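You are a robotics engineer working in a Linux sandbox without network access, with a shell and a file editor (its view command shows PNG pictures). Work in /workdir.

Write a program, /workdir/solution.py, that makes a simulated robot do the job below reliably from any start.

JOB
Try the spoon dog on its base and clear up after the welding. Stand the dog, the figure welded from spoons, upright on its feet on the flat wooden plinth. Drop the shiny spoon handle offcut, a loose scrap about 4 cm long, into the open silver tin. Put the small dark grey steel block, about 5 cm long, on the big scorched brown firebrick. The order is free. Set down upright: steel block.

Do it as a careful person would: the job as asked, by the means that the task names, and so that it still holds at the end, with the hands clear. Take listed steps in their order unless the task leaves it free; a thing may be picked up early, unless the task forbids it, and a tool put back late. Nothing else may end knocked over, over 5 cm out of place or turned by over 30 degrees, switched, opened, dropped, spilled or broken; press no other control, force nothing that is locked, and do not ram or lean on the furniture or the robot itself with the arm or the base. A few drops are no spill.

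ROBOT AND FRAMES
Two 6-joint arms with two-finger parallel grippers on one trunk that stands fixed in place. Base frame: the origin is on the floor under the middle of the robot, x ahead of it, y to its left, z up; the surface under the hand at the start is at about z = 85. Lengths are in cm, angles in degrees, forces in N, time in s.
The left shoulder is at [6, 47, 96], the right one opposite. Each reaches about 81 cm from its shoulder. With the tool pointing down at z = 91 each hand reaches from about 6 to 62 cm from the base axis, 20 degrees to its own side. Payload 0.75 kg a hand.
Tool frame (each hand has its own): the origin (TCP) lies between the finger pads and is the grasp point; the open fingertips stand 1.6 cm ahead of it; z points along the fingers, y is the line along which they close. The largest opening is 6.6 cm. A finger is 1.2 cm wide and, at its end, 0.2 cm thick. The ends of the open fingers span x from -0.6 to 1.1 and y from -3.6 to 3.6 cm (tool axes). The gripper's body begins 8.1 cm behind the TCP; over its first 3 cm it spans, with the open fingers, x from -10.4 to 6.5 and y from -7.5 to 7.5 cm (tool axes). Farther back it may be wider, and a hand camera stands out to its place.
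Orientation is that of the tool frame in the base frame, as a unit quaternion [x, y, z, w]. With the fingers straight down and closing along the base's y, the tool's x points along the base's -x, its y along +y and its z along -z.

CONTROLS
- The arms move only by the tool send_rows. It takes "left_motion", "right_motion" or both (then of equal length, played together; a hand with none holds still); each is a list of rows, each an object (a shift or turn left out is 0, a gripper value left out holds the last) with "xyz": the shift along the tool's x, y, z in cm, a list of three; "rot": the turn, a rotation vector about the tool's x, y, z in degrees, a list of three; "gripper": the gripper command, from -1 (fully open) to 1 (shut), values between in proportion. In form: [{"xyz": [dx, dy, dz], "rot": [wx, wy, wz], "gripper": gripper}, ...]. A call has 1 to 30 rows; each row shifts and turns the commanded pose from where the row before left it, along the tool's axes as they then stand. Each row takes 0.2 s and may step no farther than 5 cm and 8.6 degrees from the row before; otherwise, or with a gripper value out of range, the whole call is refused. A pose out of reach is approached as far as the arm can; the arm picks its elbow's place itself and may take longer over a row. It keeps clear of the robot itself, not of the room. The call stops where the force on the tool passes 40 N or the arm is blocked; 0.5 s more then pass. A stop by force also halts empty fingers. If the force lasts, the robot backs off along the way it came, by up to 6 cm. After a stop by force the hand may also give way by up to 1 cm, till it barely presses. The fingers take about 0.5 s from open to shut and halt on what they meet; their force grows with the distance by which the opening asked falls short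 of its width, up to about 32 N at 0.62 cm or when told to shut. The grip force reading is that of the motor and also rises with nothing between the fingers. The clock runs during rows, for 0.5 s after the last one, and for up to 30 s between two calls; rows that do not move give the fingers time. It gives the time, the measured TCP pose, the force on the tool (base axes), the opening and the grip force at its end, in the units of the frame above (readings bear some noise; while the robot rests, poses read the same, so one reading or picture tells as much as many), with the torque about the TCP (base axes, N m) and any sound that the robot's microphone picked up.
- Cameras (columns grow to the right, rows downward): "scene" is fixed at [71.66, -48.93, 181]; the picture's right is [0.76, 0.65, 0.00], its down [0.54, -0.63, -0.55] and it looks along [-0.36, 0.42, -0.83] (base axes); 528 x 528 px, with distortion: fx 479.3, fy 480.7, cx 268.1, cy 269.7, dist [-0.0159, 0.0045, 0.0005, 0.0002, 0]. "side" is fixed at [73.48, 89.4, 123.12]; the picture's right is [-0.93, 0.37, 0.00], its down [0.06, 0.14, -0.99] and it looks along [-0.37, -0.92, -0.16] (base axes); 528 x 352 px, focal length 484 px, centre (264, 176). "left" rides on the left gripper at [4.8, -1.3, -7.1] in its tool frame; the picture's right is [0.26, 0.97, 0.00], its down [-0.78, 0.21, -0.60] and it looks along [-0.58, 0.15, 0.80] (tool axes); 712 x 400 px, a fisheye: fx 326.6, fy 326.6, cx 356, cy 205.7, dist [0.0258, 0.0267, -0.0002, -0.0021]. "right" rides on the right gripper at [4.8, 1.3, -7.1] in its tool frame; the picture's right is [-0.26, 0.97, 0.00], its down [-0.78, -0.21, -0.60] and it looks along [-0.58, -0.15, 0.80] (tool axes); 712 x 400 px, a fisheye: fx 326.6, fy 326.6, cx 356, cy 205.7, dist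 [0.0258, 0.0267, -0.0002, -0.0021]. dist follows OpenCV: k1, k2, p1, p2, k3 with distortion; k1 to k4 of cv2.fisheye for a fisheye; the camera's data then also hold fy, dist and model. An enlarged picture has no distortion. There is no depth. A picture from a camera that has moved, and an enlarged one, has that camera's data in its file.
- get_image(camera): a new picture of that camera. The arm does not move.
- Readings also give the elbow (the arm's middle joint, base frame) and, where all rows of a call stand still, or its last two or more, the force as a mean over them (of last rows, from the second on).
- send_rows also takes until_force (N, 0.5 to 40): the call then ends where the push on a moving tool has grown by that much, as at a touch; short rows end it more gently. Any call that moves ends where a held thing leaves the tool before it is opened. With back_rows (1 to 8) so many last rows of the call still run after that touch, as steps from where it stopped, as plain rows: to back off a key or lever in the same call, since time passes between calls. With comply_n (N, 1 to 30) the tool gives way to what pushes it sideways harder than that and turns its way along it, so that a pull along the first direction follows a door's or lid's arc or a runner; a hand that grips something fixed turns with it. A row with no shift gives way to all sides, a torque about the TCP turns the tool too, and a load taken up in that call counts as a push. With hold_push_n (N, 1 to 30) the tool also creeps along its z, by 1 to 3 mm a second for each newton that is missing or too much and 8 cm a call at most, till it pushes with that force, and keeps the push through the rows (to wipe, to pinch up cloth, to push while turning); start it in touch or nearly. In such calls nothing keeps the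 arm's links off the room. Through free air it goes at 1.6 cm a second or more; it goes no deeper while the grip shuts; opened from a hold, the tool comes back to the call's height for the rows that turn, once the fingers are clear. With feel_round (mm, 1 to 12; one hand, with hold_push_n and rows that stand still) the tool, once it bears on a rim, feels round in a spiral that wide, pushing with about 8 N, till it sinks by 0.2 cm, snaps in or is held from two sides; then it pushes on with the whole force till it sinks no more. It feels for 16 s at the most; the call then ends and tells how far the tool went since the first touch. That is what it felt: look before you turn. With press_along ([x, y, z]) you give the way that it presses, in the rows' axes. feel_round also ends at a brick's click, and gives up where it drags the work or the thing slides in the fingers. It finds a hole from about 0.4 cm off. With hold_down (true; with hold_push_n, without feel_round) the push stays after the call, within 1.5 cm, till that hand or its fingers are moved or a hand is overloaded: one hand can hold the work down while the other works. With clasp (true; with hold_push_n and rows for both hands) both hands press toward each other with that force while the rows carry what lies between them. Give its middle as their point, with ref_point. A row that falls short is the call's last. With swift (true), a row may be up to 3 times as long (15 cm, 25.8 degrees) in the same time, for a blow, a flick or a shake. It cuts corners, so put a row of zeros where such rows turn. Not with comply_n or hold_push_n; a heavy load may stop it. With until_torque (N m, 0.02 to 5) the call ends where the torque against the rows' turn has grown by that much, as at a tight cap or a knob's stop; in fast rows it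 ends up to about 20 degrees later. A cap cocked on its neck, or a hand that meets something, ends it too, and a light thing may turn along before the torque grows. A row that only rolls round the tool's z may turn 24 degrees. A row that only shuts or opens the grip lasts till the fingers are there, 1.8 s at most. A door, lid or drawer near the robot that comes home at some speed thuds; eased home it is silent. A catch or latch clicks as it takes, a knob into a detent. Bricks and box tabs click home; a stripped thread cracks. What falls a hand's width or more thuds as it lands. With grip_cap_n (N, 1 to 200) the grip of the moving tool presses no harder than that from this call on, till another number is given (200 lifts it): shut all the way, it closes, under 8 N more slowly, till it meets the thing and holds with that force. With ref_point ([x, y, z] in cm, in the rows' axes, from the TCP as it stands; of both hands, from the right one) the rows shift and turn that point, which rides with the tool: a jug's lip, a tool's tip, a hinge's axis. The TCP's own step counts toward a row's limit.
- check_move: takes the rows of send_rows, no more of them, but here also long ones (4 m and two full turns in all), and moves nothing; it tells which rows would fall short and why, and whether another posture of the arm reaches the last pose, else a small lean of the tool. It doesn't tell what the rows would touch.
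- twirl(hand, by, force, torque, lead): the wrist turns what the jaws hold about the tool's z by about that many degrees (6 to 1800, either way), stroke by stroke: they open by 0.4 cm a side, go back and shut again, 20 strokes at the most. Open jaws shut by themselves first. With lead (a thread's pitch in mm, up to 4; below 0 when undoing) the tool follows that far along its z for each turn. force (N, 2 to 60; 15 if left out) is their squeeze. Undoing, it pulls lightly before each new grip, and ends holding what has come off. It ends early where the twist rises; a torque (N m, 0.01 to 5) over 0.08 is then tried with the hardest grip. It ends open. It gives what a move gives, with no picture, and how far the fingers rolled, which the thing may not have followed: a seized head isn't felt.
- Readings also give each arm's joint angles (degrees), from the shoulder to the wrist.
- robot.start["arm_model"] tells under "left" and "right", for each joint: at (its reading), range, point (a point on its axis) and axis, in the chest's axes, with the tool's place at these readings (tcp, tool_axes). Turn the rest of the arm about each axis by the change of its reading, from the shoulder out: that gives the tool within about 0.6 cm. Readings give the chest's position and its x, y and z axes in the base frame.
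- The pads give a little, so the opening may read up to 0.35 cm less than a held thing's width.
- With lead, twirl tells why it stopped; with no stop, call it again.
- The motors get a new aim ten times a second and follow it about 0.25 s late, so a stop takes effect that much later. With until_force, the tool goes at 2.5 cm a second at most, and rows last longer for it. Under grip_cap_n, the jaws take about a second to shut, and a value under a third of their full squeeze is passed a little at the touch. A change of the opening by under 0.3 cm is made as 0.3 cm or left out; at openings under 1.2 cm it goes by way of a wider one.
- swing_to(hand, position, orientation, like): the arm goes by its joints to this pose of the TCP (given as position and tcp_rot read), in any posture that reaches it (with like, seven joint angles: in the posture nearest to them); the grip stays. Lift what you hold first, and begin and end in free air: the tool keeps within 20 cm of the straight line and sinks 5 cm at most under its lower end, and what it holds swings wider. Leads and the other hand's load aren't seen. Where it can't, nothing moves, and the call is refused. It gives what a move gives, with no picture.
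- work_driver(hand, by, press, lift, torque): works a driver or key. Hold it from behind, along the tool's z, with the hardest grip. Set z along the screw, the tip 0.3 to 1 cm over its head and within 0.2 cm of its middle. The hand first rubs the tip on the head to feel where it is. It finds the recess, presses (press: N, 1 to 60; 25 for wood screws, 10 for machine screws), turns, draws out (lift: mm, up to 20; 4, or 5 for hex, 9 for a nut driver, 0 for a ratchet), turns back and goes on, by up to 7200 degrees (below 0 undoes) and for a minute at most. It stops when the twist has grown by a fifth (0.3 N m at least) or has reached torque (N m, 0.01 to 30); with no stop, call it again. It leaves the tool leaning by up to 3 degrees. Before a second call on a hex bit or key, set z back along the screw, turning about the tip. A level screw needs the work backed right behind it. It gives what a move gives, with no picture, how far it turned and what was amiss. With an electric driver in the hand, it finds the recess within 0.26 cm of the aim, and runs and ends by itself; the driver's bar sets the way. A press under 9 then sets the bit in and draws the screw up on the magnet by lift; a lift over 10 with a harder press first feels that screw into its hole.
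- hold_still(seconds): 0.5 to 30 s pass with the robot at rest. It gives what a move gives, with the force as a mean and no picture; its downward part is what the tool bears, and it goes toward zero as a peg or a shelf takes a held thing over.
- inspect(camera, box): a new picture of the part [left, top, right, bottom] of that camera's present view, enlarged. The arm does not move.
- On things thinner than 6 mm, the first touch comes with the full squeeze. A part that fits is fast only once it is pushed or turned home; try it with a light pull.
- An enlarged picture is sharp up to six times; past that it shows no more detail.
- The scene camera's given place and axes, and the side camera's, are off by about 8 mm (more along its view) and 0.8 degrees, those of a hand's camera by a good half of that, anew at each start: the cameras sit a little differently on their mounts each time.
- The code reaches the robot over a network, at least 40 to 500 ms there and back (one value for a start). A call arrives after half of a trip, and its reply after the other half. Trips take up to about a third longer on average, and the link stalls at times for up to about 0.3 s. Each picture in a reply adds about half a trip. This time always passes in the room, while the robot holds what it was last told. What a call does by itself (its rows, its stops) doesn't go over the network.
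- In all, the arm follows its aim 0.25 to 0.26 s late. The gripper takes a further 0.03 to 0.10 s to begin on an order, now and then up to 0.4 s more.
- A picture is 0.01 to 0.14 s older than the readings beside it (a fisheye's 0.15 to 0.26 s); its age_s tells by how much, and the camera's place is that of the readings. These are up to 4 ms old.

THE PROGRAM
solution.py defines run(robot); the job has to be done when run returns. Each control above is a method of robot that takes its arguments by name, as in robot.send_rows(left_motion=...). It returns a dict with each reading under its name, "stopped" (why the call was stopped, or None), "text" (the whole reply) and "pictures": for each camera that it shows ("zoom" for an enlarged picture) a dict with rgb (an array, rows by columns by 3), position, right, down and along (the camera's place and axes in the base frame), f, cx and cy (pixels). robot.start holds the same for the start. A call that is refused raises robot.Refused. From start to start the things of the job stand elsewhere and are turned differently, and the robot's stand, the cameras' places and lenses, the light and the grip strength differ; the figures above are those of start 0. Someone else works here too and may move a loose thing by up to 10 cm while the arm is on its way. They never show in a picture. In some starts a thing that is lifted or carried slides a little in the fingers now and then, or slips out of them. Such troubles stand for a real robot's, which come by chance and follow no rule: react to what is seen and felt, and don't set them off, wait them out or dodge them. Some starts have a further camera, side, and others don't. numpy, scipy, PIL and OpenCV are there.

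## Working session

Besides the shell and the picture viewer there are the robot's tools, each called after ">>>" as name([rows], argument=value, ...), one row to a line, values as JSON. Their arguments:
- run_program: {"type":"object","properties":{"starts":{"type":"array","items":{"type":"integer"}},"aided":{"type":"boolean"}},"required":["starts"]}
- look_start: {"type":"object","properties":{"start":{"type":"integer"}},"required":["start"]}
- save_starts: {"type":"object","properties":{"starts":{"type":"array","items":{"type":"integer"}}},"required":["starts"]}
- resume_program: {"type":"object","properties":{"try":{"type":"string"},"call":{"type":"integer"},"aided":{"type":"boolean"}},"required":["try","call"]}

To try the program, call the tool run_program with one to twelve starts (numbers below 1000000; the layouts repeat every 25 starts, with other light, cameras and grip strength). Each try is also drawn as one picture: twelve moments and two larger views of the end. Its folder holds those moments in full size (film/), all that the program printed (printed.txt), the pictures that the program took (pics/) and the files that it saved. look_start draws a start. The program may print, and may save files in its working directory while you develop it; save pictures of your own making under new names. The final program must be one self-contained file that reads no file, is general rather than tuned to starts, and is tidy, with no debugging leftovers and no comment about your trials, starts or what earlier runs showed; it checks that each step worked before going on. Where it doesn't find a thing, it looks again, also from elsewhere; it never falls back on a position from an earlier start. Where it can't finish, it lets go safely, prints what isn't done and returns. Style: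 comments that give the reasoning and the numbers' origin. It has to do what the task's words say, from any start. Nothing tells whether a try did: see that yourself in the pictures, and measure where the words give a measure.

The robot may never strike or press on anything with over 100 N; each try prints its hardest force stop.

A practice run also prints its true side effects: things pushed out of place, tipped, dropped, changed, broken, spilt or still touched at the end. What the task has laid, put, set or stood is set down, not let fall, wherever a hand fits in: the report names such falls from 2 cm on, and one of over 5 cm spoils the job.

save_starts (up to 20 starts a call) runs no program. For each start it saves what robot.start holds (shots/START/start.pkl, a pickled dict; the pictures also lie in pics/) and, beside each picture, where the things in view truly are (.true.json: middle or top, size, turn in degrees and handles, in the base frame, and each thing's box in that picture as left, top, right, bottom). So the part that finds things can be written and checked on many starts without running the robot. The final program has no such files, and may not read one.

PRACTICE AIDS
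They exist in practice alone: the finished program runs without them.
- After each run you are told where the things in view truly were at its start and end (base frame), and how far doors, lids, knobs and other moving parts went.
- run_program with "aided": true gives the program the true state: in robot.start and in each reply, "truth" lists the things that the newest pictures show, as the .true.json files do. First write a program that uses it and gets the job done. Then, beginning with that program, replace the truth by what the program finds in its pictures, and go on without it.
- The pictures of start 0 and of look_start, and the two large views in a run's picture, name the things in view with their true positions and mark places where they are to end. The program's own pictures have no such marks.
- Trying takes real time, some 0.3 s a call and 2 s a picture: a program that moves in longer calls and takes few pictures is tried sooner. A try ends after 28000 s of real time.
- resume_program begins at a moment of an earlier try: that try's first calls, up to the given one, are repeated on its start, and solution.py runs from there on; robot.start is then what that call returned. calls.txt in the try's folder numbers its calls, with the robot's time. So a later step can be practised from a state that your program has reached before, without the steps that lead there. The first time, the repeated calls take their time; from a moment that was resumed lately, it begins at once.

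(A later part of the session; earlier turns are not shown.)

>>> run_program(starts=[243,232], aided=true)

```text
start 243: the program ran to its end; ended at 79 s after 29 calls; force stops 0; side effects: none; picture: runs/049_start243/film.png
truly, at the start (base frame, cm): spoon dog middle [43.6, 12.8, 96.2], turned -152.0 degrees; wooden plinth middle [35.5, -8.8, 88.2], turned -172.0 degrees; spoon handle offcut middle [30.4, 34.5, 87.5], turned -112.0 degrees; quench tin middle [66.5, 8.5, 90.7], turned 170.0 degrees; steel block middle [25.7, 14.1, 88.2], turned -101.0 degrees; scorched firebrick middle [41.9, 31.8, 88.5], turned -90.0 degrees; lamp arm middle [51.0, -55.4, 120.1], turned to 0.0 degrees (shut 0.0, open 35.0); earth clamp lever middle [26.3, 45.0, 89.8], turned to -1.0 degrees (shut 0.0, open 22.0); earth clamp middle [26.3, 44.6, 86.2], turned -90.0 degrees; lamp button middle [48.6, -56.2, 86.6], slid to -0.0 (shut 0.0, open 0.4); bent spoon leg middle [37.6, 54.5, 91.1], turned -110.0 degrees; welding plate middle [38.8, 9.7, 86.0], turned -90.0 degrees; bent spoon leg middle [32.9, 61.7, 91.1], turned -80.0 degrees; pliers middle [49.8, 51.1, 85.8], turned 90.0 degrees
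truly, at the end (base frame, cm): spoon dog middle [43.6, 12.8, 96.2], turned -152.0 degrees; wooden plinth middle [35.5, -8.8, 88.2], turned -172.0 degrees; spoon handle offcut middle [30.4, 34.5, 87.5], turned -112.0 degrees; quench tin middle [66.5, 8.5, 90.7], turned 170.0 degrees; steel block middle [25.7, 14.1, 88.2], turned -101.0 degrees; scorched firebrick middle [38.7, 26.9, 88.5], turned -90.0 degrees; lamp arm middle [51.0, -55.4, 120.1], turned to 0.0 degrees (shut 0.0, open 35.0); earth clamp lever middle [26.3, 45.0, 89.8], turned to -1.0 degrees (shut 0.0, open 22.0); earth clamp middle [26.3, 44.6, 86.2], turned -90.0 degrees; welding plate middle [38.8, 9.7, 86.0], turned -90.0 degrees; lamp button middle [48.6, -56.2, 86.6], slid to -0.0 (shut 0.0, open 0.4); bent spoon leg middle [37.6, 54.5, 91.1], turned -110.0 degrees; bent spoon leg middle [32.9, 61.7, 91.1], turned -80.0 degrees
truly, parts that move: lamp arm turns from 0 (shut) to 35 (open) degrees: 0 at the start, 0 to 0 on the way, 0 at the end; earth clamp lever turns from 0 (shut) to 22 (open) degrees: -1 at the start, -1 to -1 on the way, -1 at the end; lamp button slides from 0 (shut) to 4 (open) mm: -0 at the start, -0 to -0 on the way, -0 at the end; top bench drawer slides from 0 (shut) to 380 (open) mm: 0 at the start, 0 to 0 on the way, 0 at the end
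9 0 the firebrick is not where it was
not upright

start 232: the program ran to its end; ended at 77 s after 28 calls; force stops 0; side effects: none; picture: runs/049_start232/film.png
truly, at the start (base frame, cm): spoon dog middle [48.6, 7.8, 96.2], turned -152.0 degrees; wooden plinth middle [47.0, -11.1, 88.2], turned -179.0 degrees; spoon handle offcut middle [35.4, 29.5, 87.5], turned -112.0 degrees; quench tin middle [69.9, 15.4, 90.7], turned 94.0 degrees; steel block middle [30.5, 5.1, 88.2], turned -173.0 degrees; scorched firebrick middle [46.9, 26.8, 88.5], turned -90.0 degrees; earth clamp lever middle [31.3, 40.0, 89.8], turned to -1.0 degrees (shut 0.0, open 22.0); lamp arm middle [56.0, -60.4, 120.1], turned to 0.0 degrees (shut 0.0, open 35.0); earth clamp middle [31.3, 39.6, 86.2], turned -90.0 degrees; bent spoon leg middle [42.6, 49.5, 91.1], turned -110.0 degrees; bent spoon leg middle [37.9, 56.7, 91.1], turned -80.0 degrees; welding plate middle [43.8, 4.7, 86.0], turned -90.0 degrees; lamp button middle [53.6, -61.2, 86.6], slid to -0.0 (shut 0.0, open 0.4); pliers middle [54.8, 46.1, 85.8], turned 90.0 degrees
truly, at the end (base frame, cm): spoon dog middle [48.6, 7.8, 96.2], turned -152.0 degrees; wooden plinth middle [47.0, -11.1, 88.2], turned -179.0 degrees; spoon handle offcut middle [35.4, 29.5, 87.5], turned -112.0 degrees; quench tin middle [69.9, 15.4, 90.7], turned 94.0 degrees; steel block middle [30.5, 5.1, 88.2], turned -173.0 degrees; scorched firebrick middle [44.5, 24.9, 88.5], turned -90.0 degrees; earth clamp lever middle [31.3, 40.0, 89.8], turned to -1.0 degrees (shut 0.0, open 22.0); earth clamp middle [31.3, 39.6, 86.2], turned -90.0 degrees; lamp arm middle [56.0, -60.4, 120.1], turned to 0.0 degrees (shut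 0.0, open 35.0); welding plate middle [43.8, 4.7, 86.0], turned -90.0 degrees; bent spoon leg middle [42.6, 49.5, 91.1], turned -110.0 degrees; lamp button middle [53.6, -61.2, 86.6], slid to -0.0 (shut 0.0, open 0.4); bent spoon leg middle [37.9, 56.7, 91.1], turned -80.0 degrees
truly, parts that move: earth clamp lever turns from 0 (shut) to 22 (open) degrees: -1 at the start, -1 to -1 on the way, -1 at the end; lamp arm turns from 0 (shut) to 35 (open) degrees: 0 at the start, 0 to 0 on the way, 0 at the end; lamp button slides from 0 (shut) to 4 (open) mm: -0 at the start, -0 to -0 on the way, -0 at the end; top bench drawer slides from 0 (shut) to 380 (open) mm: 0 at the start, 0 to 0 on the way, 0 at the end
9 0 the firebrick is not where it was
not upright
```

```bash
cd /workdir && ls && md5sum /tmp/solution_v5.py solution.py && cat build.sh && cat dev/exp15.py && ls runs | tail -12
```

```text
build.sh
dev
pics
runs
shots
solution.py
src
src_v1
src_v2
src_v3
src_v4
src_v5
start0
view
dfe7be7cadc3b9e3aa3215c7cf7d1dee  /tmp/solution_v5.py
ee37cc362c38f7ea659e2bb2849291a1  solution.py
#!/bin/bash
cd /workdir
if [ $# -eq 0 ]; then cat src/*.py | grep -v 'self\.debug = \|self\.reply = ' | sed 's/self\.debug, legs = self\.plan()/_, legs = self.plan()/' > solution.py
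else cat src/*.py $@ > solution.py; fi
python3 -c "import ast;ast.parse(open('/workdir/solution.py').read())"


# ---- experiment: creep of the offcut's edge pinch
def _run(robot):
    job=Job(robot); job.survey(); room=job.room
    def state(arm):
        robot.get_image(camera=arm.side); t=SPY.truth['spoon handle offcut']
        return f"tilt {t['tilt']:3.0f} gap {arm.gap:.2f}"
    for roll,shift in TRIALS:
        T=room.at[OFFCUT]
        if OFFCUT.rest(T) is not OFFCUT.rests[0]: print('not upright'); break
        away=-np.sign(apply(inverse(T),room.at[BRICK][:3,3])[1])
        arm=room.arms[0]
        cands=[]
        for az in (0,180):
            for sg in (1,-1):
                h=holds((-0.2,away*shift,0.85),0.55,2.2+2*max(0,shift-0.15),(az,),(0,),(sg*roll,))[0]
                if -h.grip[1,2]*away>=0: cands.append((float(strain(arm,T@h.grip)),h))
        hold=cheapest(cands)[0][1]
        before=SPY.truth['spoon handle offcut']
        try: job.take(OFFCUT,Leg(arm,hold,None,False))
        except Trouble as e: print(roll,shift,e); arm.open_to(2.4); job.withdraw(arm); job.find(OFFCUT); continue
        home=arm.tool; s=[state(arm)]; c=SPY.truth['spoon handle offcut']['centre']
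        side=(np.array(c)-before['centre'])@T[:3,1]*away
        arm.follow([shifted(home,LIFT*Z)],1.0); s.append(state(arm))
        arm.note(robot.hold_still(seconds=10)); s.append(state(arm))
        arm.follow([shifted(home,d) for d in (5*Z,5*Z-6*Y,5*Z+3*Y,5*Z-6*Y,5*Z,LIFT*Z)],1.5); s.append(state(arm))
        print(f'roll {roll:2} shift {shift:5} {arm.squeeze:.0f}N pushed {side:4.1f} | '+' | '.join(s))
        arm.move(shifted(home,0.1*Z),0.15,0.4,3); arm.open_to(2.2); job.withdraw(arm)
        if not room.review([OFFCUT],job.views(arm)).get(OFFCUT): job.find(OFFCUT)
TRIALS=[(9,0),(9,.2),(12,.2),(15,.3),(6,.2),(12,0),(9,-.2),(15,0),(9,.4),(18,.3),(15,-.2)]
045_start1018
045_start1019
045_start1020
045_start1021
045_start1022
045_start1023
046_start1012
047_start1012
048_start232
048_start243
049_start232
049_start243
```

```bash
cd /workdir && cat src/f_plans.py
```

```text
# --------------------------------------------------------------------- plans
# Costs only rank the choices. One unit is about as bad as a hand leaning 40 degrees, a place
# 3 cm off the middle, a joint at the end of its range, or a metre of free way.

# grip: the tool's pose in the thing's frame. leaning: the thing's pose on its place when it is let go.
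Hold = namedtuple("Hold", "grip opening cost leaning", defaults=[np.eye(4)])
Leg = namedtuple("Leg", "arm hold target last")  # one carry, to a tool pose; last unless it is a relay


def holds(point, depth, opening, azimuths, tilts, rolls=(0,), cost=0.0):
    """Ways to pinch a thing at a point, depth cm behind the fingertips. Straight down is best."""
    found = []
    for azimuth, tilt, roll in product(azimuths, tilts, rolls):
        axes = turn(Z, azimuth) @ turn(X, roll) @ pointing(0, tilt)
        grip = pose(point - axes @ (0.4, 0, 1.62 - depth), axes)
        tips = apply(grip, np.vstack(finger_parts(opening)))[:, 2].min()
        awry = abs(np.sin(np.radians(2 * azimuth)))
        found.append(Hold(shifted(grip, max(0, 0.1 - tips) * Z), opening,  # the tips stay 1 mm off the ground
                          cost + abs(tilt) / 40 + (roll / 15) ** 2 + awry))
    return found


def flat_holds(point, slope, depth, opening, cost=0.0):
    """Ways to pinch a strip that runs along x by its faces, with the fingers lying level."""
    found = []
    for side, askew, roll in product((-90, 90), range(-45, 46, 5), (-90, 90)):
        axes = turn(Y, slope) @ pointing(side + askew, 90) @ turn(Z, roll)
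        found.append(Hold(pose(point - axes @ (0.4, 0, 1.62 - depth), axes), opening, cost + (askew / 40) ** 2))
    return found


# The pads reach 1.2 cm back from the fingertips. The dog's back is a strip 8 by 2 mm:
# pinched by its edges it could creep round, so it is taken by its faces, where it slopes by
# 7 degrees. That is 2.2 cm ahead of the centre of gravity, so that one finger can prop it up.
# A hand that has to come much askew clears the tail only if it pinches 0.6 cm farther back.
DOG_PINCH = np.array([0.2, 0, 9.71])
DOG_HOLDS = flat_holds(DOG_PINCH, 7, 0.85, 3.6) + flat_holds(DOG_PINCH - (0.6, 0, -0.07), 7, 0.7, 3.6, cost=2.5)
HOLDS = {rest.look: DOG_HOLDS for rest in DOG.rests}
# The offcut may lie close to the brick: the jaws open little, and may come a bit askew.
HOLDS[OFFCUT] = [hold for point, cost in (((-0.2, 0, 0.85), 0), ((0.5, 0, 0.75), 0.4)) for hold in holds(
    point, 0.55, 2.2, (0, 180, -12, 12, 168, 192), range(-30, 31, 15), (0, -9, 9, -15, 15), cost)]
HOLDS[BLOCK] = (holds((0, 0, 1.5), 0.8, 5.0, (0, 180), range(-45, 46, 15))
                + holds((0, 0, 1.5), 0.8, FULL_GAP, (90, 270), range(-45, 46, 15), cost=1.5)
                + [hold for x in (-1.4, 0, 1.4) for hold in holds(  # where it stands close to something
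                    (x, 0, 1.9), 0.5, 3.2, (0, 180), range(-30, 31, 15), (0, -12, 12), 1.5 + abs(x) / 2)])
# An offcut that has fallen may lie far out or any way up, so more ways to it are needed.
# Hooked, it is only 3 mm over the plate, so there the fingertips go down till they touch.
for rest in OFFCUT.rests:
    if rest.hooked:
        more = [hold._replace(grip=shifted(hold.grip, -0.1 * Z))
                for hold in holds((0, 0, 0), 0, 2.2, (0, 180, -12, 12, 168, 192), range(-30, 31, 10))]
    else:
        more = holds(apply(rest.frame, (-0.2, 0, 0.85)), 0.8, 2.4, (0, 180, -25, 25, 155, 205),
                     range(-45, 46, 15), range(-30, 31, 15), cost=3)
    HOLDS[rest.look] = HOLDS.get(rest.look, []) + [hold._replace(grip=inverse(rest.frame) @ hold.grip) for hold in more]
# A block on its side is taken by its ends, with the hand leaning one way, and the hand leans
# the other way to stand it up. That makes 70 degrees; it topples the last 20 (40 would do).
ON_EDGE = pose(Y, turn(X, -20)) @ pose(-Y)
HOLDS[BLOCK.rests[1].look] = [Hold(inverse(BLOCK.rests[1].frame) @ hold.grip, FULL_GAP, hold.cost, ON_EDGE)
                              for hold in holds((0, 0, 1.1), 0.6, FULL_GAP, (90, 270), range(-50, 51, 5))]
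BASES = {DOG: PLINTH, BLOCK: BRICK, OFFCUT: TIN}


def backed(T, distance):
    """The tool pose T drawn back. Once its fingers are free, a level hand also rises."""
    U = T @ pose(-distance * Z)
    U[..., 2, 3] += 0.7 * max(0, distance - 3) * (1 - np.abs(T[..., 2, 2]))
    return U


def stands_on(corners, shape, T, margin):
    """Whether a shape at the pose (or poses) T stands inside these corners."""
    feet = shape.soles @ np.swapaxes(T[..., :3, :3], -1, -2) + T[..., None, :3, 3]
    return depth_in(corners, feet).min(-1) > margin


def spread_out(frame, xs, ys):
    """Level poses on a grid in a frame, at headings 15 degrees apart, and their (x, y, heading)."""
    numbers = np.array(list(product(xs, ys, range(0, 360, 15))), float)
    return np.array([frame @ pose((x, y, 0), turn(Z, angle)) for x, y, angle in numbers]), numbers


def strain(arm, T):
    """A cost for working at the tool poses T: none with 12 degrees left in each joint.

    With the elbow nearly straight, friction reads as a large force and sets off false stops.
    """
    slack = np.minimum.reduce([arm.slack(U) for U in (T, backed(T, 3), pose(LIFT * Z) @ T)])
    straight = (1 - (arm.posture(T)[..., 2] - 32) / 25).clip(0)
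    return np.where(slack > 0, (1 - slack / 12).clip(0) + straight, np.inf)


def wraps(arm, A, B):
    """Whether the short way between two tool poses would roll the forearm past its stop."""
    return np.abs(arm.posture(A) - arm.posture(B))[..., 3] > 180


class Planner:
    """Chooses the arm, the hold and the place for a thing, from where all things are now."""

    def __init__(self, room, shape, failed=(), holder=None):
        """failed: legs that went wrong. holder: the arm and the hold in which the thing is, if it is."""
        self.room, self.shape, self.failed, self.holder = room, shape, failed, holder
        self.obstacles = room.obstacles(but=shape)
        self.places, self.costs = self.final_places()
        self.body, self.known = cKDTree(shape.body), {}

    def final_places(self):
        """Poses on the base, within 3 cm of its middle and 0.9 cm inside its edge, and their costs."""
        base = BASES[self.shape]
        if base is TIN:
            return None, None
        top = self.room.at[base] @ pose(np.r_[base.footprint.mean(0), base.height])
        places, numbers = spread_out(top, np.arange(-3, 3.1, 1.5), np.arange(-3, 3.1, 1.5))
        off = np.hypot(*numbers[:, :2].T)
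        costs = off / 3 + (base is PLINTH) * 1.5 * np.abs(np.sin(np.radians(numbers[:, 2])))  # the dog lengthwise
        good = stands_on(self.room.parts([base])[0], self.shape, places, 0.9) & (off < 3.1)
        return places[good], costs[good]

    def drops(self, arm):
        """Tool poses over the tin. Rolled over, the hand has its camera on top and sees in."""
        mouth = self.room.at[TIN][:3, 3] + TIN_HEIGHT * Z
        bearing = np.degrees(np.arctan2(*(mouth - arm.foot)[1::-1]))
        poses, costs = [], []
        for swing, tilt, roll, short in product((0, -15, 15, -30, 30), range(0, 91, 10),
                                                (0, -145, 145, -160, 160), (0, 1, 2)):
            axes = pointing(bearing + swing, tilt) @ turn(Z, roll)
            # The flatter the fingers lie, the higher they must be to keep 2.5 cm off the rim.
            spot = mouth + (2.5 + 3 * (tilt / 90) ** 2) * Z - short * turn(Z, bearing) @ X
            poses.append(pose(spot - axes @ (0.4, 0, 1.1), axes))
            costs.append(abs(swing) / 30 + abs(tilt - 40) / 60 + 2 * (roll == 0) + short ** 2)
        return np.array(poses), np.array(costs)

    def crowding(self, arm, hold, T):
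        """A cost for how close the hand, on its way to and from T, comes to anything."""
        body = apply(T @ inverse(hold.grip), self.shape.body)
        way = [backed(T, d) for d in (0, 1.5, 3)] + [reachable(arm, backed(T, d)) for d in (5, 7)]
        points = (body, *self.obstacles)
        own, dog, tin, low = np.min([self.room.clearance(arm, U, hold.opening, points) for U in way], 0)
        if self.holder and hold is self.holder[1]:
            own = 1
        # The hand is placed to within 0.25 cm. What tips over easily needs more room than that.
        if min(own, dog - 0.7, tin - 0.7, low) < 0.25:
            return np.inf
        shortfalls = np.array([0.9 - own, 0.9 - low, 2 - low, 2.5 - tin, 2.5 - dog, 4.5 - dog]).clip(0)
        return shortfalls @ (2, 2, 0.5, 1, 1.5, 0.5)

    def free(self, place):
        """Whether the thing is 3 cm off dog and tin here and 1.5 off the rest, but for what it stands on."""
        return all(np.isinf(self.body.query(apply(inverse(place), points[points[:, 2] > place[2, 3] + 0.2]),
                                            distance_upper_bound=margin)[0]).all()
                   for points, margin in zip(self.obstacles, (3, 3, 1.5)))

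    def endings(self, arm, hold):
        """The best three (cost, tool pose) at which this hold finishes the thing's journey."""
        key = arm.side, (None if self.places is None else id(hold))  # over the tin, one hold is like another
            dropped = self.places is None
            targets, costs = self.drops(arm) if dropped else (self.places @ hold.leaning @ hold.grip, self.costs)
            turning = np.abs(arm.posture(targets) - arm.posture(self.room.at[self.shape] @ hold.grip))[:, 5]
            costs = costs + strain(arm, targets) + turning / 300
            found = [(np.inf, None)] * 3
            for k in np.argsort(costs)[:40]:  # crowding is slow to reckon, so only for those that may win
                if costs[k] < found[-1][0] - 0.3 and (dropped or self.free(targets[k] @ inverse(hold.grip))):
                    found = cheapest(found + [(costs[k] + self.crowding(arm, hold, targets[k]), targets[k])])[:3]
            self.known[key] = [ending for ending in found if ending[1] is not None]

    def stopovers(self, rest):
        """Places on the plate, or on its own base, where the thing could wait for another hold."""
        room, look = self.room, rest.look
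        places = spread_out(room.bench.plate, np.arange(-14, 14, 1.5), np.arange(-27, 28, 1.5))[0]
        middles = places[:, :3, 3] + places[:, :3, :3] @ look.soles.mean(0)
        places[:, 2, 3] = room.ground(middles, self.shape)
        good = (places[:, 2, 3] == PLATE_TOP) & stands_on(room.bench.corners, look, places, 1.0)
        for slab in (PLINTH, BRICK):
            if slab in room.at:
                corners = room.parts([slab])[0]
                good &= depth_in(corners, middles) < -2
                good |= (slab is BASES[self.shape]) & stands_on(corners, look, places, 1.0)
        return places[good] @ rest.frame

    def carrying(self, leg, place):
        """A cost for the way of a leg that begins with the thing at this place."""
        end = shifted(leg.target, LIFT * Z) if self.places is not None or not leg.last else leg.target
        return self.room.route(leg.arm, place @ leg.hold.grip, end, 2.0, self.shape, leg.hold.grip)[0] / 100

    def takes(self, place, ways):
        """The (cost, arm, hold) by which the thing can be taken at a place, the best first."""
        takes = []
        for arm, hold in ways:
            cost = hold.cost + strain(arm, place @ hold.grip)
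            cost += sum(leg.arm is arm and apart(leg.hold.grip, hold.grip)[1] < 8 for leg in self.failed)
            if np.isfinite(cost):
                takes.append((cost + self.crowding(arm, hold, place @ hold.grip), arm, hold))
        return cheapest(take for take in takes if np.isfinite(take[0]))

    def finishes(self, place, takes):
        """The (cost, leg) that bring the thing from a place to the end of its journey, the best first."""
        return cheapest((take + cost, Leg(arm, hold, T, True))
                        for take, arm, hold in takes for cost, T in self.endings(arm, hold)
                        if not wraps(arm, place @ hold.grip, T))

    def plan(self):
        """The cost and the legs of the journey: one if a single hold does it well, else two."""
        here = self.room.at[self.shape]
        ways = product(self.room.arms, HOLDS[self.shape.rest(here).look])
        takes = [(0, *self.holder)] if self.holder else self.takes(here, ways)
        best, tried = (np.inf, None), []
        for cost, leg in self.finishes(here, takes):  # finding a way is slow, so only legs that differ are tried
            ends = here @ leg.hold.grip, leg.target
            if len(tried) < 8 and cost < best[0] - 1 and not any(
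                    arm is leg.arm and max(apart(*pair)[1] for pair in zip(ends, others)) < 25
                    for arm, others in tried):
                tried.append((leg.arm, ends))
                best = cheapest([best, (cost + self.carrying(leg, here), [leg])])[0]
        if takes and best[0] > 13:  # two easy legs cost about that much
            best = cheapest([best, self.relay(here, takes[:24])])[0]
        return best

    def relay(self, here, takes):
        """The cost and the legs of a journey by the stopover that suits two holds best."""
        rest = self.shape.rest(here, flat=True) if self.shape is OFFCUT else self.shape.rests[0]
        places = self.stopovers(rest)
        gives = cheapest((hold.cost + cost, arm, hold, T) for arm, hold in product(self.room.arms, HOLDS[rest.look])
                         for cost, T in self.endings(arm, hold)[:1])[:40]
        if not gives:
            return np.inf, None

        def awkwardness(cost, arm, hold, other_end):
            T = places @ hold.grip
            return cost + strain(arm, T) + np.where(wraps(arm, other_end, T), np.inf, 0)

        brought = np.array([awkwardness(cost, arm, hold, here @ hold.grip) for cost, arm, hold in takes])
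        fetched = np.array([awkwardness(*give) for give in gives])
        far = np.linalg.norm(places[:, :3] - here[:3], axis=1) @ [0.3, 0, 0, 0.03]  # a little for turn and shift
        costs = brought.min(0) + fetched.min(0) + far
        journeys = [(np.inf, None, None)] * 6
        for k in np.argsort(costs)[:400]:
            if costs[k] < journeys[-1][0] - 0.5 and self.free(places[k]):
                firsts = [(brought[i, k], Leg(*takes[i][1:], places[k] @ takes[i][2].grip, False))
                          for i in np.argsort(brought[:, k])[:3]]
                cost, first = cheapest((cost + self.crowding(*leg[:3]), leg) for cost, leg in firsts)[0]
                ways = [gives[i][1:3] for i in np.argsort(fetched[:, k])[:3] if np.isfinite(cost)]
                for more, second in self.finishes(places[k], self.takes(places[k], ways))[:1]:
                    journeys = cheapest(journeys + [(cost + more + far[k], places[k], [first, second])])[:6]
        totals = [(3 + cost + self.carrying(legs[0], here) + self.carrying(legs[1], place), legs)
                  for cost, place, legs in journeys if legs]  # 3 for the risk in handling a thing twice
        return cheapest([(np.inf, None)] + totals)[0]

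    def leg(self):
        """The next carry."""
        self.debug, legs = self.plan()
        if not legs:
            raise Trouble(f"no hand can take the {self.shape.name} to the {BASES[self.shape].name}")
        return legs[0]
```

```bash
cd /workdir && sed -n 1,330p src/g_job.py
```

```text
# ----------------------------------------------------------------------- job

PINCH = np.array([0.4, 0, 0.9])  # the middle of the pads, in the tool frame
REARING = 9.0  # degrees by which the dog is tipped back to be set down on its heels


class Lost(Trouble):
    """A thing has to be sought anew."""

    def __init__(self, shape):
        super().__init__(f"the {shape.name} is not where it should be")
        self.shape = shape


def pitch(T):
    """Degrees by which a shape's front end hangs down."""
    return -np.degrees(np.arcsin(T[2, 0]))


def pitched(T, about, degrees):
    """The pose T, turned nose down about one of its own points."""
    return T @ pose(about) @ pose(axes=turn(Y, degrees)) @ pose(-np.asarray(about))


class Job:
    """The steps of the job, each with its check."""

    def __init__(self, robot):
        self.room = Room(robot)
        self.binned = False
        self.failed = {shape: [] for shape in BASES}

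    # ---- finding

    def survey(self):
        """Find the plate and the big things with the fixed camera, and the small ones with the hands' help."""
        room = self.room
        for arm in room.arms:  # out of the fixed camera's way, well above everything
            arm.follow([arm.home], 4)
        for swing in (0, 30, -30):  # an arm may hide the plate even so
            for arm in room.arms if swing else ():
                arm.follow([pose(arm.shoulder, turn(Z, swing * arm.sign)) @ shifted(arm.home, -arm.shoulder)], 4)
            views = room.find_plate(room.tiles())
            if views:
                break
        else:
            raise Trouble("the welding plate is not in sight")
        for shape, floor in ((TIN, BENCH), (DOG, PLATE_TOP), (PLINTH, PLATE_TOP), (BRICK, PLATE_TOP)):
            room.seek(shape, views, floors=[floor])
        room.bench.draw([view.without(room.parts(room.at)) for view in views])
        for arm, T in self.lookouts()[:2]:
            room.go(arm, T)
            views.append(arm.look(room.bench))
        for shape in (BLOCK, OFFCUT):
            room.seek(shape, views, floors=[PLATE_TOP])

    def lookouts(self):
        """Hand poses above everything from which to look over the bench, the most useful first."""
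        middle = self.room.bench.plate[:3, 3]
        # Place from the plate's middle, azimuth and tilt. A hand camera sees nothing behind
        # itself, so the first two stand over the plate's rear edge. The dog is 18.3 cm tall.
        spots = [(-16.5, -10, 0, 0), (-16.5, 16, 0, 0), (-12, 4, 0, 0), (-10, 28, -40, 0), (-10, -22, 40, 0),
                 (0, 14, 0, 15), (0, -10, 0, 15), (12, 16, 0, 30), (12, -12, 0, 30)]
        found = []
        for k, (x, y, azimuth, tilt) in enumerate(spots):
            arm = self.room.arms[1 - k if k < 2 else int(middle[1] + y < 0)]
            found.append((arm, reachable(arm, pose(middle + (x, y, 26), pointing(azimuth, tilt)))))
        return found

    def find(self, shape):
        """Look for a thing from one place after another.

        Much on the bench looks like a small thing from afar. So one is sought first where
        the fixed camera's picture has changed, then round where it was, then all over.
        """
        room = self.room
        last = room.at.get(shape)
        room.park(room.arms)
        tiles = room.tiles()
        room.review([other for other in room.at if other is not shape], tiles)
        changes = room.changes(tiles) if shape.small and last is not None else ()
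        room.upset = None if last is None else shape
        if room.seek(shape, tiles, last, 30, among=changes) and not shape.small:
            return
        lookouts = self.lookouts()
        if shape in room.at:  # a hand camera sees best what lies some 10 cm ahead of the fingers
            lookouts.sort(key=lambda one: np.hypot(*(one[1][:2, 3] + (10, 0) - room.at[shape][:2, 3])))
        for k, (arm, T) in enumerate(lookouts[:3] + lookouts):
            if k == 3 and shape.small:  # the three nearest lookouts did not find it near its last place
                last, changes, room.upset = None, (), None
            if room.route(arm, arm.tool, T, arm.gap)[1]:
                room.go(arm, T)
                views = tiles + [arm.look(room.bench)]
                if room.seek(shape, views, last, 30, among=changes):
                    return
                if changes and room.seek(shape, views, last, 10):  # the fixed camera may not see where it lies
                    return
        room.at.pop(shape, None)
        raise Trouble(f"the {shape.name} is nowhere to be seen")

    def views(self, arm, dog_rests=False):
        """What the fixed camera sees round the fingers, and what the hand sees.

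        A level hand may see too little of the bench to tell where it is; then the dog tells.
        """
        room = self.room
        hand = arm.look(room.bench)
        close = room.close_up(arm.tool[:3, 3] - 3 * Z, 24)
        if dog_rests and not arm.located and room.review([DOG], [close]).get(DOG, True):
            hand = arm.place(hand, partial(locate_by, DOG, room.at[DOG]))
        return [close, hand]

    def moved(self, since):
        """The things, of those given with their earlier poses, that someone has moved."""
        return [shape for shape, T in since.items() if displaced(shape, T, self.room.at[shape])
                or shape.rest(T) is not shape.rest(self.room.at[shape])]

    def in_fingers(self, arm, shape, views):
        """Find a thing that is between the fingers; it may have slid or swung there."""
        T = self.room.at[shape]
        pinch = apply(inverse(T) @ arm.tool, PINCH)
        guesses = [pitched(T @ pose(slide), pinch, angle) for angle in range(-42, 43, 3)
                   for slide in (0 * X, X, -X, -0.5 * Z)]
        guesses += [pitched(T, (shape.soles[:, 0].max(), 0, 0), angle) for angle in range(3, 45, 3)]
        guesses = sorted(guesses, key=lambda guess: -score(shape, views, guess))[:3] + [T]
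        fits = [settle(shape, views, guess, (0.5, 0.5, 0.5, 0.06, 0.06, 0.06)) for guess in guesses]
        best, T = max(((score(shape, views, fit) + 0.1 * shape.enough * (fit is fits[-1]), fit) for fit in fits),
                      key=lambda match: match[0])
        self.debug = best, self.room.at[shape]
        found = best > 0.7 * shape.enough  # the fingers hide and shade a part of it
        if found:
            self.room.at[shape] = T
        return found

    # ---- handling

    def take(self, shape, leg):
        """Come up to the thing in stages, looking at each, and pinch it."""
        room, (arm, hold, _, _) = self.room, leg
        planned = dict(room.at)
        arm.open_to(hold.opening)
        room.go(arm, reachable(arm, backed(room.at[shape] @ hold.grip, 7)))
        for stage, distance in enumerate((3, 0, 0, 0, 0)):
            # Between the fingers a small thing is half hidden, and its outline would slide onto shadows.
            watched = room.at if stage < 2 else [] if shape.small else [shape]
            seen = room.review(watched, self.views(arm, shape is DOG))
            if not seen.get(shape, stage > 0):  # close up, the fingers may hide it
                raise Lost(shape)
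            room.upset = None
            moved = self.moved(planned)
            if moved:
                raise Trouble(f"the {moved[0].name} is not where it was")
            aim = backed(room.at[shape] @ hold.grip, distance)
            # Near enough is a third of the pads' width and a fifth of their length.
            if stage >= 2 and (np.abs((inverse(arm.tool) @ aim)[:3, 3]) < (0.4, 0.3, 0.25)).all():
                break
            if not arm.move(aim, 0.3 if distance else 0.18, 0.7):
                raise Trouble(f"the hand was stopped near the {shape.name}")
        if not arm.shut():
            raise Trouble(f"the fingers were stopped at the {shape.name}")
        if not arm.holding:
            raise Trouble(f"the fingers closed past the {shape.name}")

    def under(self, shape):
        """Where a thing that is in the air would lie if it came straight down."""
        T = self.room.at[shape]
        return shape.resting(T, self.room.ground(apply(T, shape.soles.mean(0)), shape))

    def grip(self, shape, arm):
        """The tool's pose in the thing's frame."""
        return inverse(self.room.at[shape]) @ arm.tool

    def with_load(self, shape, arm, move, *args):
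        """Make a move with a thing in the hand, and keep track of the thing."""
        grip = self.grip(shape, arm)
        result = move(*args)
        self.room.at[shape] = arm.tool @ inverse(grip)
        # The dog's back can slide in behind the pads, where shut fingers still carry it.
        if not arm.holding and not (shape is DOG and self.in_fingers(arm, DOG, self.views(arm))):
            self.room.at[shape] = self.under(shape)
            raise Lost(shape)
        return result

    def carry(self, shape, leg):
        """Bring the thing over the end of its leg, and return that leg as it then is."""
        room, arm, base, stops = self.room, leg.arm, BASES[shape], 0
        for _ in range(8):
            others = {other: T for other, T in room.at.items() if other is not shape}
            aim = self.over_end(shape, leg)
            arrived = self.with_load(shape, arm, room.travel, arm, aim, shape, self.grip(shape, arm))
            stops += not arrived
            if stops == 3:
                raise Trouble(f"the {arm.side} arm is stopped on its way with the {shape.name}")
            views = self.views(arm)
            self.in_fingers(arm, shape, views)
            if not room.review(others, views).get(base) and arrived and leg.last:  # moved, or hidden by the hand
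                if not room.seek(base, [room.close_up(others[base][:3, 3], 32)], others[base]):
                    raise Lost(base)
            aim = self.over_end(shape, leg)
            lowest = aim if shape is OFFCUT and leg.last else shifted(aim, -LIFT * Z)
            cramped = room.clearance(arm, lowest, arm.gap, room.obstacles(but=shape)).min() < -0.7
            if self.moved(others) or cramped or arm.slack(aim) < -2:
                leg = Planner(room, shape, holder=(arm, leg.hold._replace(grip=self.grip(shape, arm)))).leg()
            elif arrived and apart(arm.tool, aim)[0] < 1 and apart(arm.tool, aim)[1] < 4:
                return leg
        raise Trouble(f"the {shape.name} does not stay still in the fingers")

    def over_end(self, shape, leg):
        """The tool's pose before it lets go or lowers the thing, for the grip as it now is."""
        if shape is OFFCUT and leg.last:
            return leg.target
        place, grip = leg.target @ inverse(leg.hold.grip), self.grip(shape, leg.arm)
        if shape is DOG and lean(place) < 5:
            reared = pitched(place, apply(grip, PINCH), -REARING)
            place = shifted(reared, (place[2, 3] - apply(reared, DOG.soles)[:, 2].min()) * Z)
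        return shifted(place @ grip, LIFT * Z)

    def drop(self, arm):
        """Let the offcut fall into the tin."""
        room = self.room
        if depth_in(room.parts([TIN])[0], room.parts([OFFCUT])[0]).min() < 0.5:
            raise Trouble("the offcut is not over the tin's mouth")
        arm.open_to(3)
        if self.in_fingers(arm, OFFCUT, self.views(arm)):
            arm.open_to(FULL_GAP)
        del room.at[OFFCUT]
        self.binned = True

    def set_down(self, shape, leg):
        """Stand the thing on what is under it, and let go once it rests there."""
        room, arm = self.room, leg.arm
        rest = shifted(self.over_end(shape, leg), -LIFT * Z)
        if shape is DOG and lean(room.at[DOG]) < 20:
            self.with_load(shape, arm, arm.move, shifted(rest, 0.4 * Z), 0.2, 0.3, 2)
            self.let_down(arm)
        else:
            self.with_load(shape, arm, arm.move, shifted(rest, 0.8 * Z), 0.25, 0.4, 2)
            self.with_load(shape, arm, arm.press, rest, 4)  # twice the block's weight
            arm.relax()
        arm.open_to(leg.hold.opening)
        room.at[shape] = self.under(shape)

    def let_down(self, arm):
        """Ease the dog from its heels onto its soles.

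        Its weight is so near its toes that the least rocking throws it on its nose. So the
        fingers open while it still rears; it lies on the lower one, which then sinks slowly.
        They open only a little, for the back slides forward by 1.5 times that finger's drop.
        """
        room = self.room
        arm.open_to(1.5)
        heels = DOG.soles[:, 0].min()
        room.at[DOG] = pitched(shifted(room.at[DOG], -0.4 * Z), (heels, 0, 0), 2)  # as the finger gives way
        for _ in range(3):
            self.in_fingers(arm, DOG, self.views(arm))
            T = room.at[DOG]
            back = apply(T, DOG_PINCH)[2] - (DOG_PINCH[0] - heels) * T[2, 0]  # its height once the dog is level
            sink = apply(arm.tool, PINCH)[2] - back
            if sink < (0.35 if abs(pitch(T)) < 1.5 else 0):  # the back has 0.6 cm of play either way
                return
            arm.follow([shifted(arm.tool, -np.clip(sink, 0.3, 2) * Z)], 0.05)
            room.at[DOG] = pitched(T, DOG_PINCH, -pitch(T))
            room.at[DOG][2, 3] = back - DOG_PINCH[2]

    def withdraw(self, arm):
        """Draw the open hand back along its fingers."""
        arm.follow([reachable(arm, backed(arm.tool, distance)) for distance in (3, 7)], 1.0)

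    def done(self, shape):
        """Whether a thing, as last seen, is where it belongs: upright, and wholly and well on its base."""
        if shape is OFFCUT:
            return self.binned
        room, base = self.room, BASES[shape]
        if shape not in room.at or base not in room.at:
            return False
        T, corners = room.at[shape], room.parts([base])[0]
        return (abs(T[2, 3] - room.top(base)) < 0.5 and lean(T) < 5
                and stands_on(corners, shape, T, 0.1) and depth_in(corners, T[:3, 3]) > 2.5)

    def put_back(self, shape, leg, origin):
        """Take the tool back to its origin and leave the thing there or, with no way there, where it is."""
        arm, hold = leg.arm, leg.hold._replace(grip=self.grip(shape, leg.arm))

        def grounded(T):
            corners = apply(T @ inverse(hold.grip), shape.outermost)
            return Leg(arm, hold, shifted(T, -(corners[:, 2] - self.room.ground(corners)).min() * Z), False)

        try:
            leg = self.carry(shape, grounded(origin))
        except Trouble:
            leg = grounded(arm.tool)
        if arm.holding:
            self.leave(shape, leg)

    def leave(self, shape, leg):
        if shape is OFFCUT and leg.last:
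            self.drop(leg.arm)
        else:
            self.set_down(shape, leg)

    def shift(self, shape, leg):
        """Take the thing, carry it and leave it; whatever happens, the hand ends open and drawn back."""
        room, arm = self.room, leg.arm
        origin = None
        try:
            self.take(shape, leg)
            origin = arm.tool
            self.leave(shape, self.carry(shape, leg))
        except Trouble:
            if origin is not None and arm.holding:
                self.put_back(shape, leg, origin)
            raise
        finally:
            arm.open_to(max(arm.gap, leg.hold.opening))
            self.withdraw(arm)
        if shape in room.at and not room.review([shape], self.views(arm)).get(shape):
            raise Lost(shape)

    def deliver(self, shape):
        """Get one thing to its base, in at most six carries or attempts."""
        room = self.room
        for _ in range(6):
            for needed in (BASES[shape], shape):
                if needed not in room.at and not self.done(shape):
                    self.find(needed)
            if self.done(shape):
                return
            try:
```

```bash
cd /workdir && sed -n 330,420p src/g_job.py; cat runs/049_start243/out.txt | tail -30; cat runs/049_start232/out.txt | tail -30
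```

```text
            try:
                leg = Planner(room, shape, self.failed[shape]).leg()
            except Trouble:  # it may not lie where it is thought to
                self.find(shape)
                leg = Planner(room, shape, self.failed[shape]).leg()
            try:
                self.shift(shape, leg)
            except Trouble as trouble:
                print(trouble)
                self.failed[shape].append(leg)
                if isinstance(trouble, Lost):
                    self.find(trouble.shape)

    def order(self):
        """The things still to do, in the order that plans best: each may be in another's way."""
        plans = {}

        def rehearsal(order):
            room, total, shifts = copy.copy(self.room), 0, set()
            room.at = dict(room.at)
            for k, shape in enumerate(order):
                key = shape, frozenset(shifts)
                if key not in plans:
                    known = shape in room.at and BASES[shape] in room.at
                    plans[key] = Planner(room, shape).plan() if known else (np.inf, None)
                cost, legs = plans[key]
                total += cost if legs else 100 - k  # what cannot be done yet is best left till last
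                if legs:
                    shifts.add(shape)
                    room.at[shape] = legs[-1].target @ inverse(legs[-1].hold.grip)
                    if shape is OFFCUT:
                        del room.at[shape]
            return total

        return min(permutations(shape for shape in BASES if not self.done(shape)), key=rehearsal)

    def check(self):
        """With the hands clear, look once more at what has been set down or dropped."""
        room = self.room
        room.park(room.arms)
        tiles = room.tiles()
        seen = room.review(room.at, tiles)
        if self.binned and TIN in room.at:  # the tin's floor is out of sight, but an offcut that missed it is not
            room.upset = OFFCUT
            self.binned = not room.seek(OFFCUT, tiles, room.at[TIN], 18, among=room.changes(tiles))
        for shape in (DOG, BLOCK):
            if not seen.get(shape) and self.done(shape):
                self.find(shape)
        room.park(room.arms)


def run(robot):
    job = Job(robot)
    try:
        job.survey()
        for _ in range(2):  # what cannot be done at first may be once the rest is out of the way
            for shape in job.order():
                try:
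                    job.deliver(shape)
                except Trouble as trouble:
                    print(trouble)
            job.check()
            if all(job.done(shape) for shape in BASES):
                break
    except Trouble as trouble:
        print(trouble)
    for shape, base in BASES.items():
        print(f"{shape.name} to the {base.name}: {'done' if job.done(shape) else 'NOT done'}")
[7] plate [np.float64(0.71), np.float64(0.71)]
[7]   seek tin True 0.94 2nd 0.35 [68.36  8.73 85.  ] 1  | true [68.35  8.68 90.7 ] yaw 171 tilt 0
[7]   seek spoon dog True 0.54 2nd 0.25 [45.54 12.68 87.  ] 29  | true [45.4  12.72 96.2 ] yaw 29 tilt 0
[7]   seek plinth True 0.93 2nd 0.66 [37.6  -9.01 86.99] 9  | true [37.55 -8.97 88.2 ] yaw -171 tilt 0
[7]   seek firebrick True 0.7 2nd 0.53 [43.51 31.68 87.  ] 1  | true [43.49 31.7  88.5 ] yaw 1 tilt 0
[8] travel right True [ 23.  -4. 113.] [49, 51] left 0.4 gap 6.59
[9]  look right (384, 439) [1.98 0.34 0.05] [ 0.5 -1.3 -2.5]
[10] travel right True [ 24. -47. 114.] [49, 52] left 0.4 gap 6.59
[11] travel left True [ 24.  26. 113.] [24, 24] left 0.4 gap 6.59
[12]  look left (350, 384) [ 1.84 -0.7  -0.01] [-0.3 -1.4 -0.1]
[12]   seek steel block True 0.6 2nd 0.27 [27.62 13.82 86.99] 170  | true [27.49 13.82 88.2 ] yaw -10 tilt 0
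[12]   seek offcut True 0.6 2nd 0.4 [32.14 34.27 87.01] 69  | true [31.96 34.27 87.5 ] yaw 69 tilt 6
[13]  open [ 26.17  25.06 113.07]
[14] travel left True [31. 35. 96.] [24, 27, 28, 24] left 0.2 gap 2.23
[17]  move True left [-0.07  0.27  0.01] 0.4
[19]   seek firebrick True 0.76 2nd 0.58 [40.46 26.71 87.  ] 1  | true [40.35 26.76 88.5 ] yaw 1 tilt 0
[19] TROUBLE the firebrick is not where it was
[20]  open [31.81 34.55 91.86]
[22] travel left True [ 24.  47. 114.] [30, 31, 31, 30] left 0.1 gap 2.52
[27]   seek offcut False 0.4 2nd 0.39 [47.92 19.03 90.26] -156 lean 79 | true [31.96 34.27 87.5 ] yaw 69 tilt 6
[28] travel left True [ 24.  26. 113.] [24, 25] left 0.2 gap 2.52
[29]   seek offcut True 0.37 2nd 0.4 [32.27 34.23 87.84] 72 lean 167 | true [31.96 34.27 87.5 ] yaw 69 tilt 6
[29] end t 78.1
[8] plate [np.float64(0.7), np.float64(0.69)]
[8]   seek tin True 0.84 2nd 0.31 [69.34 16.59 85.  ] 0  | true [69.29 16.54 90.7 ] yaw 94 tilt 0
[8]   seek spoon dog True 0.53 2nd 0.18 [48.02  8.76 87.  ] 29  | true [48.02  8.85 96.2 ] yaw 28 tilt 0
[8]   seek plinth True 0.95 2nd 0.7 [ 46.55 -10.09  86.99] 2  | true [ 46.51 -10.06  88.2 ] yaw -179 tilt 0
[8]   seek firebrick True 0.78 2nd 0.65 [46.24 27.84 87.  ] 1  | true [46.24 27.84 88.5 ] yaw 0 tilt 0
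[9] travel right True [ 26.  -5. 113.] [47, 49] left 0.4 gap 6.59
[10]  look right (187, 279) [-0.2   0.21  0.31] [1.2 3.2 2. ]
[11] travel right True [ 24. -47. 114.] [47, 49] left 0.6 gap 6.59
[12] travel left True [ 27.  22. 113.] [28, 29] left 0.3 gap 6.59
[13]  look left (227, 299) [-0.43  0.93  0.2 ] [-0.1  1.   4.1]
[13]   seek steel block True 0.68 2nd 0.25 [30.12  6.06 87.  ] 98  | true [29.93  6.06 88.2 ] yaw -83 tilt 0
[13]   seek offcut True 0.64 2nd 0.38 [34.9  30.49 87.02] 69  | true [34.72 30.49 87.5 ] yaw 68 tilt 6
[14]  open [ 26.18  22.59 113.37]
[15] travel left True [34. 31. 96.] [24, 27, 28, 25] left 0.3 gap 2.18
[16]  look left (227, 299) NO FIX
[17]   seek firebrick True 0.79 2nd 0.5 [43.96 25.85 87.  ] 1  | true [43.84 25.93 88.5 ] yaw 0 tilt 0
[17] TROUBLE the firebrick is not where it was
[18]  open [33.61 31.35 95.84]
[20] travel left True [ 24.  47. 114.] [29, 32, 32, 31] left 0.3 gap 2.5
[26]   seek offcut True 0.29 2nd 0.46 [35.35 29.62 87.38] 79 lean 78 | true [34.72 30.49 87.5 ] yaw 68 tilt 6
[27] travel left True [ 27.  22. 113.] [28, 29] left 0.4 gap 2.5
[28]   seek offcut True 0.29 2nd 0.42 [34.71 29.54 87.87] 85 lean 166 | true [34.72 30.49 87.5 ] yaw 68 tilt 6
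[28] end t 76.3
```

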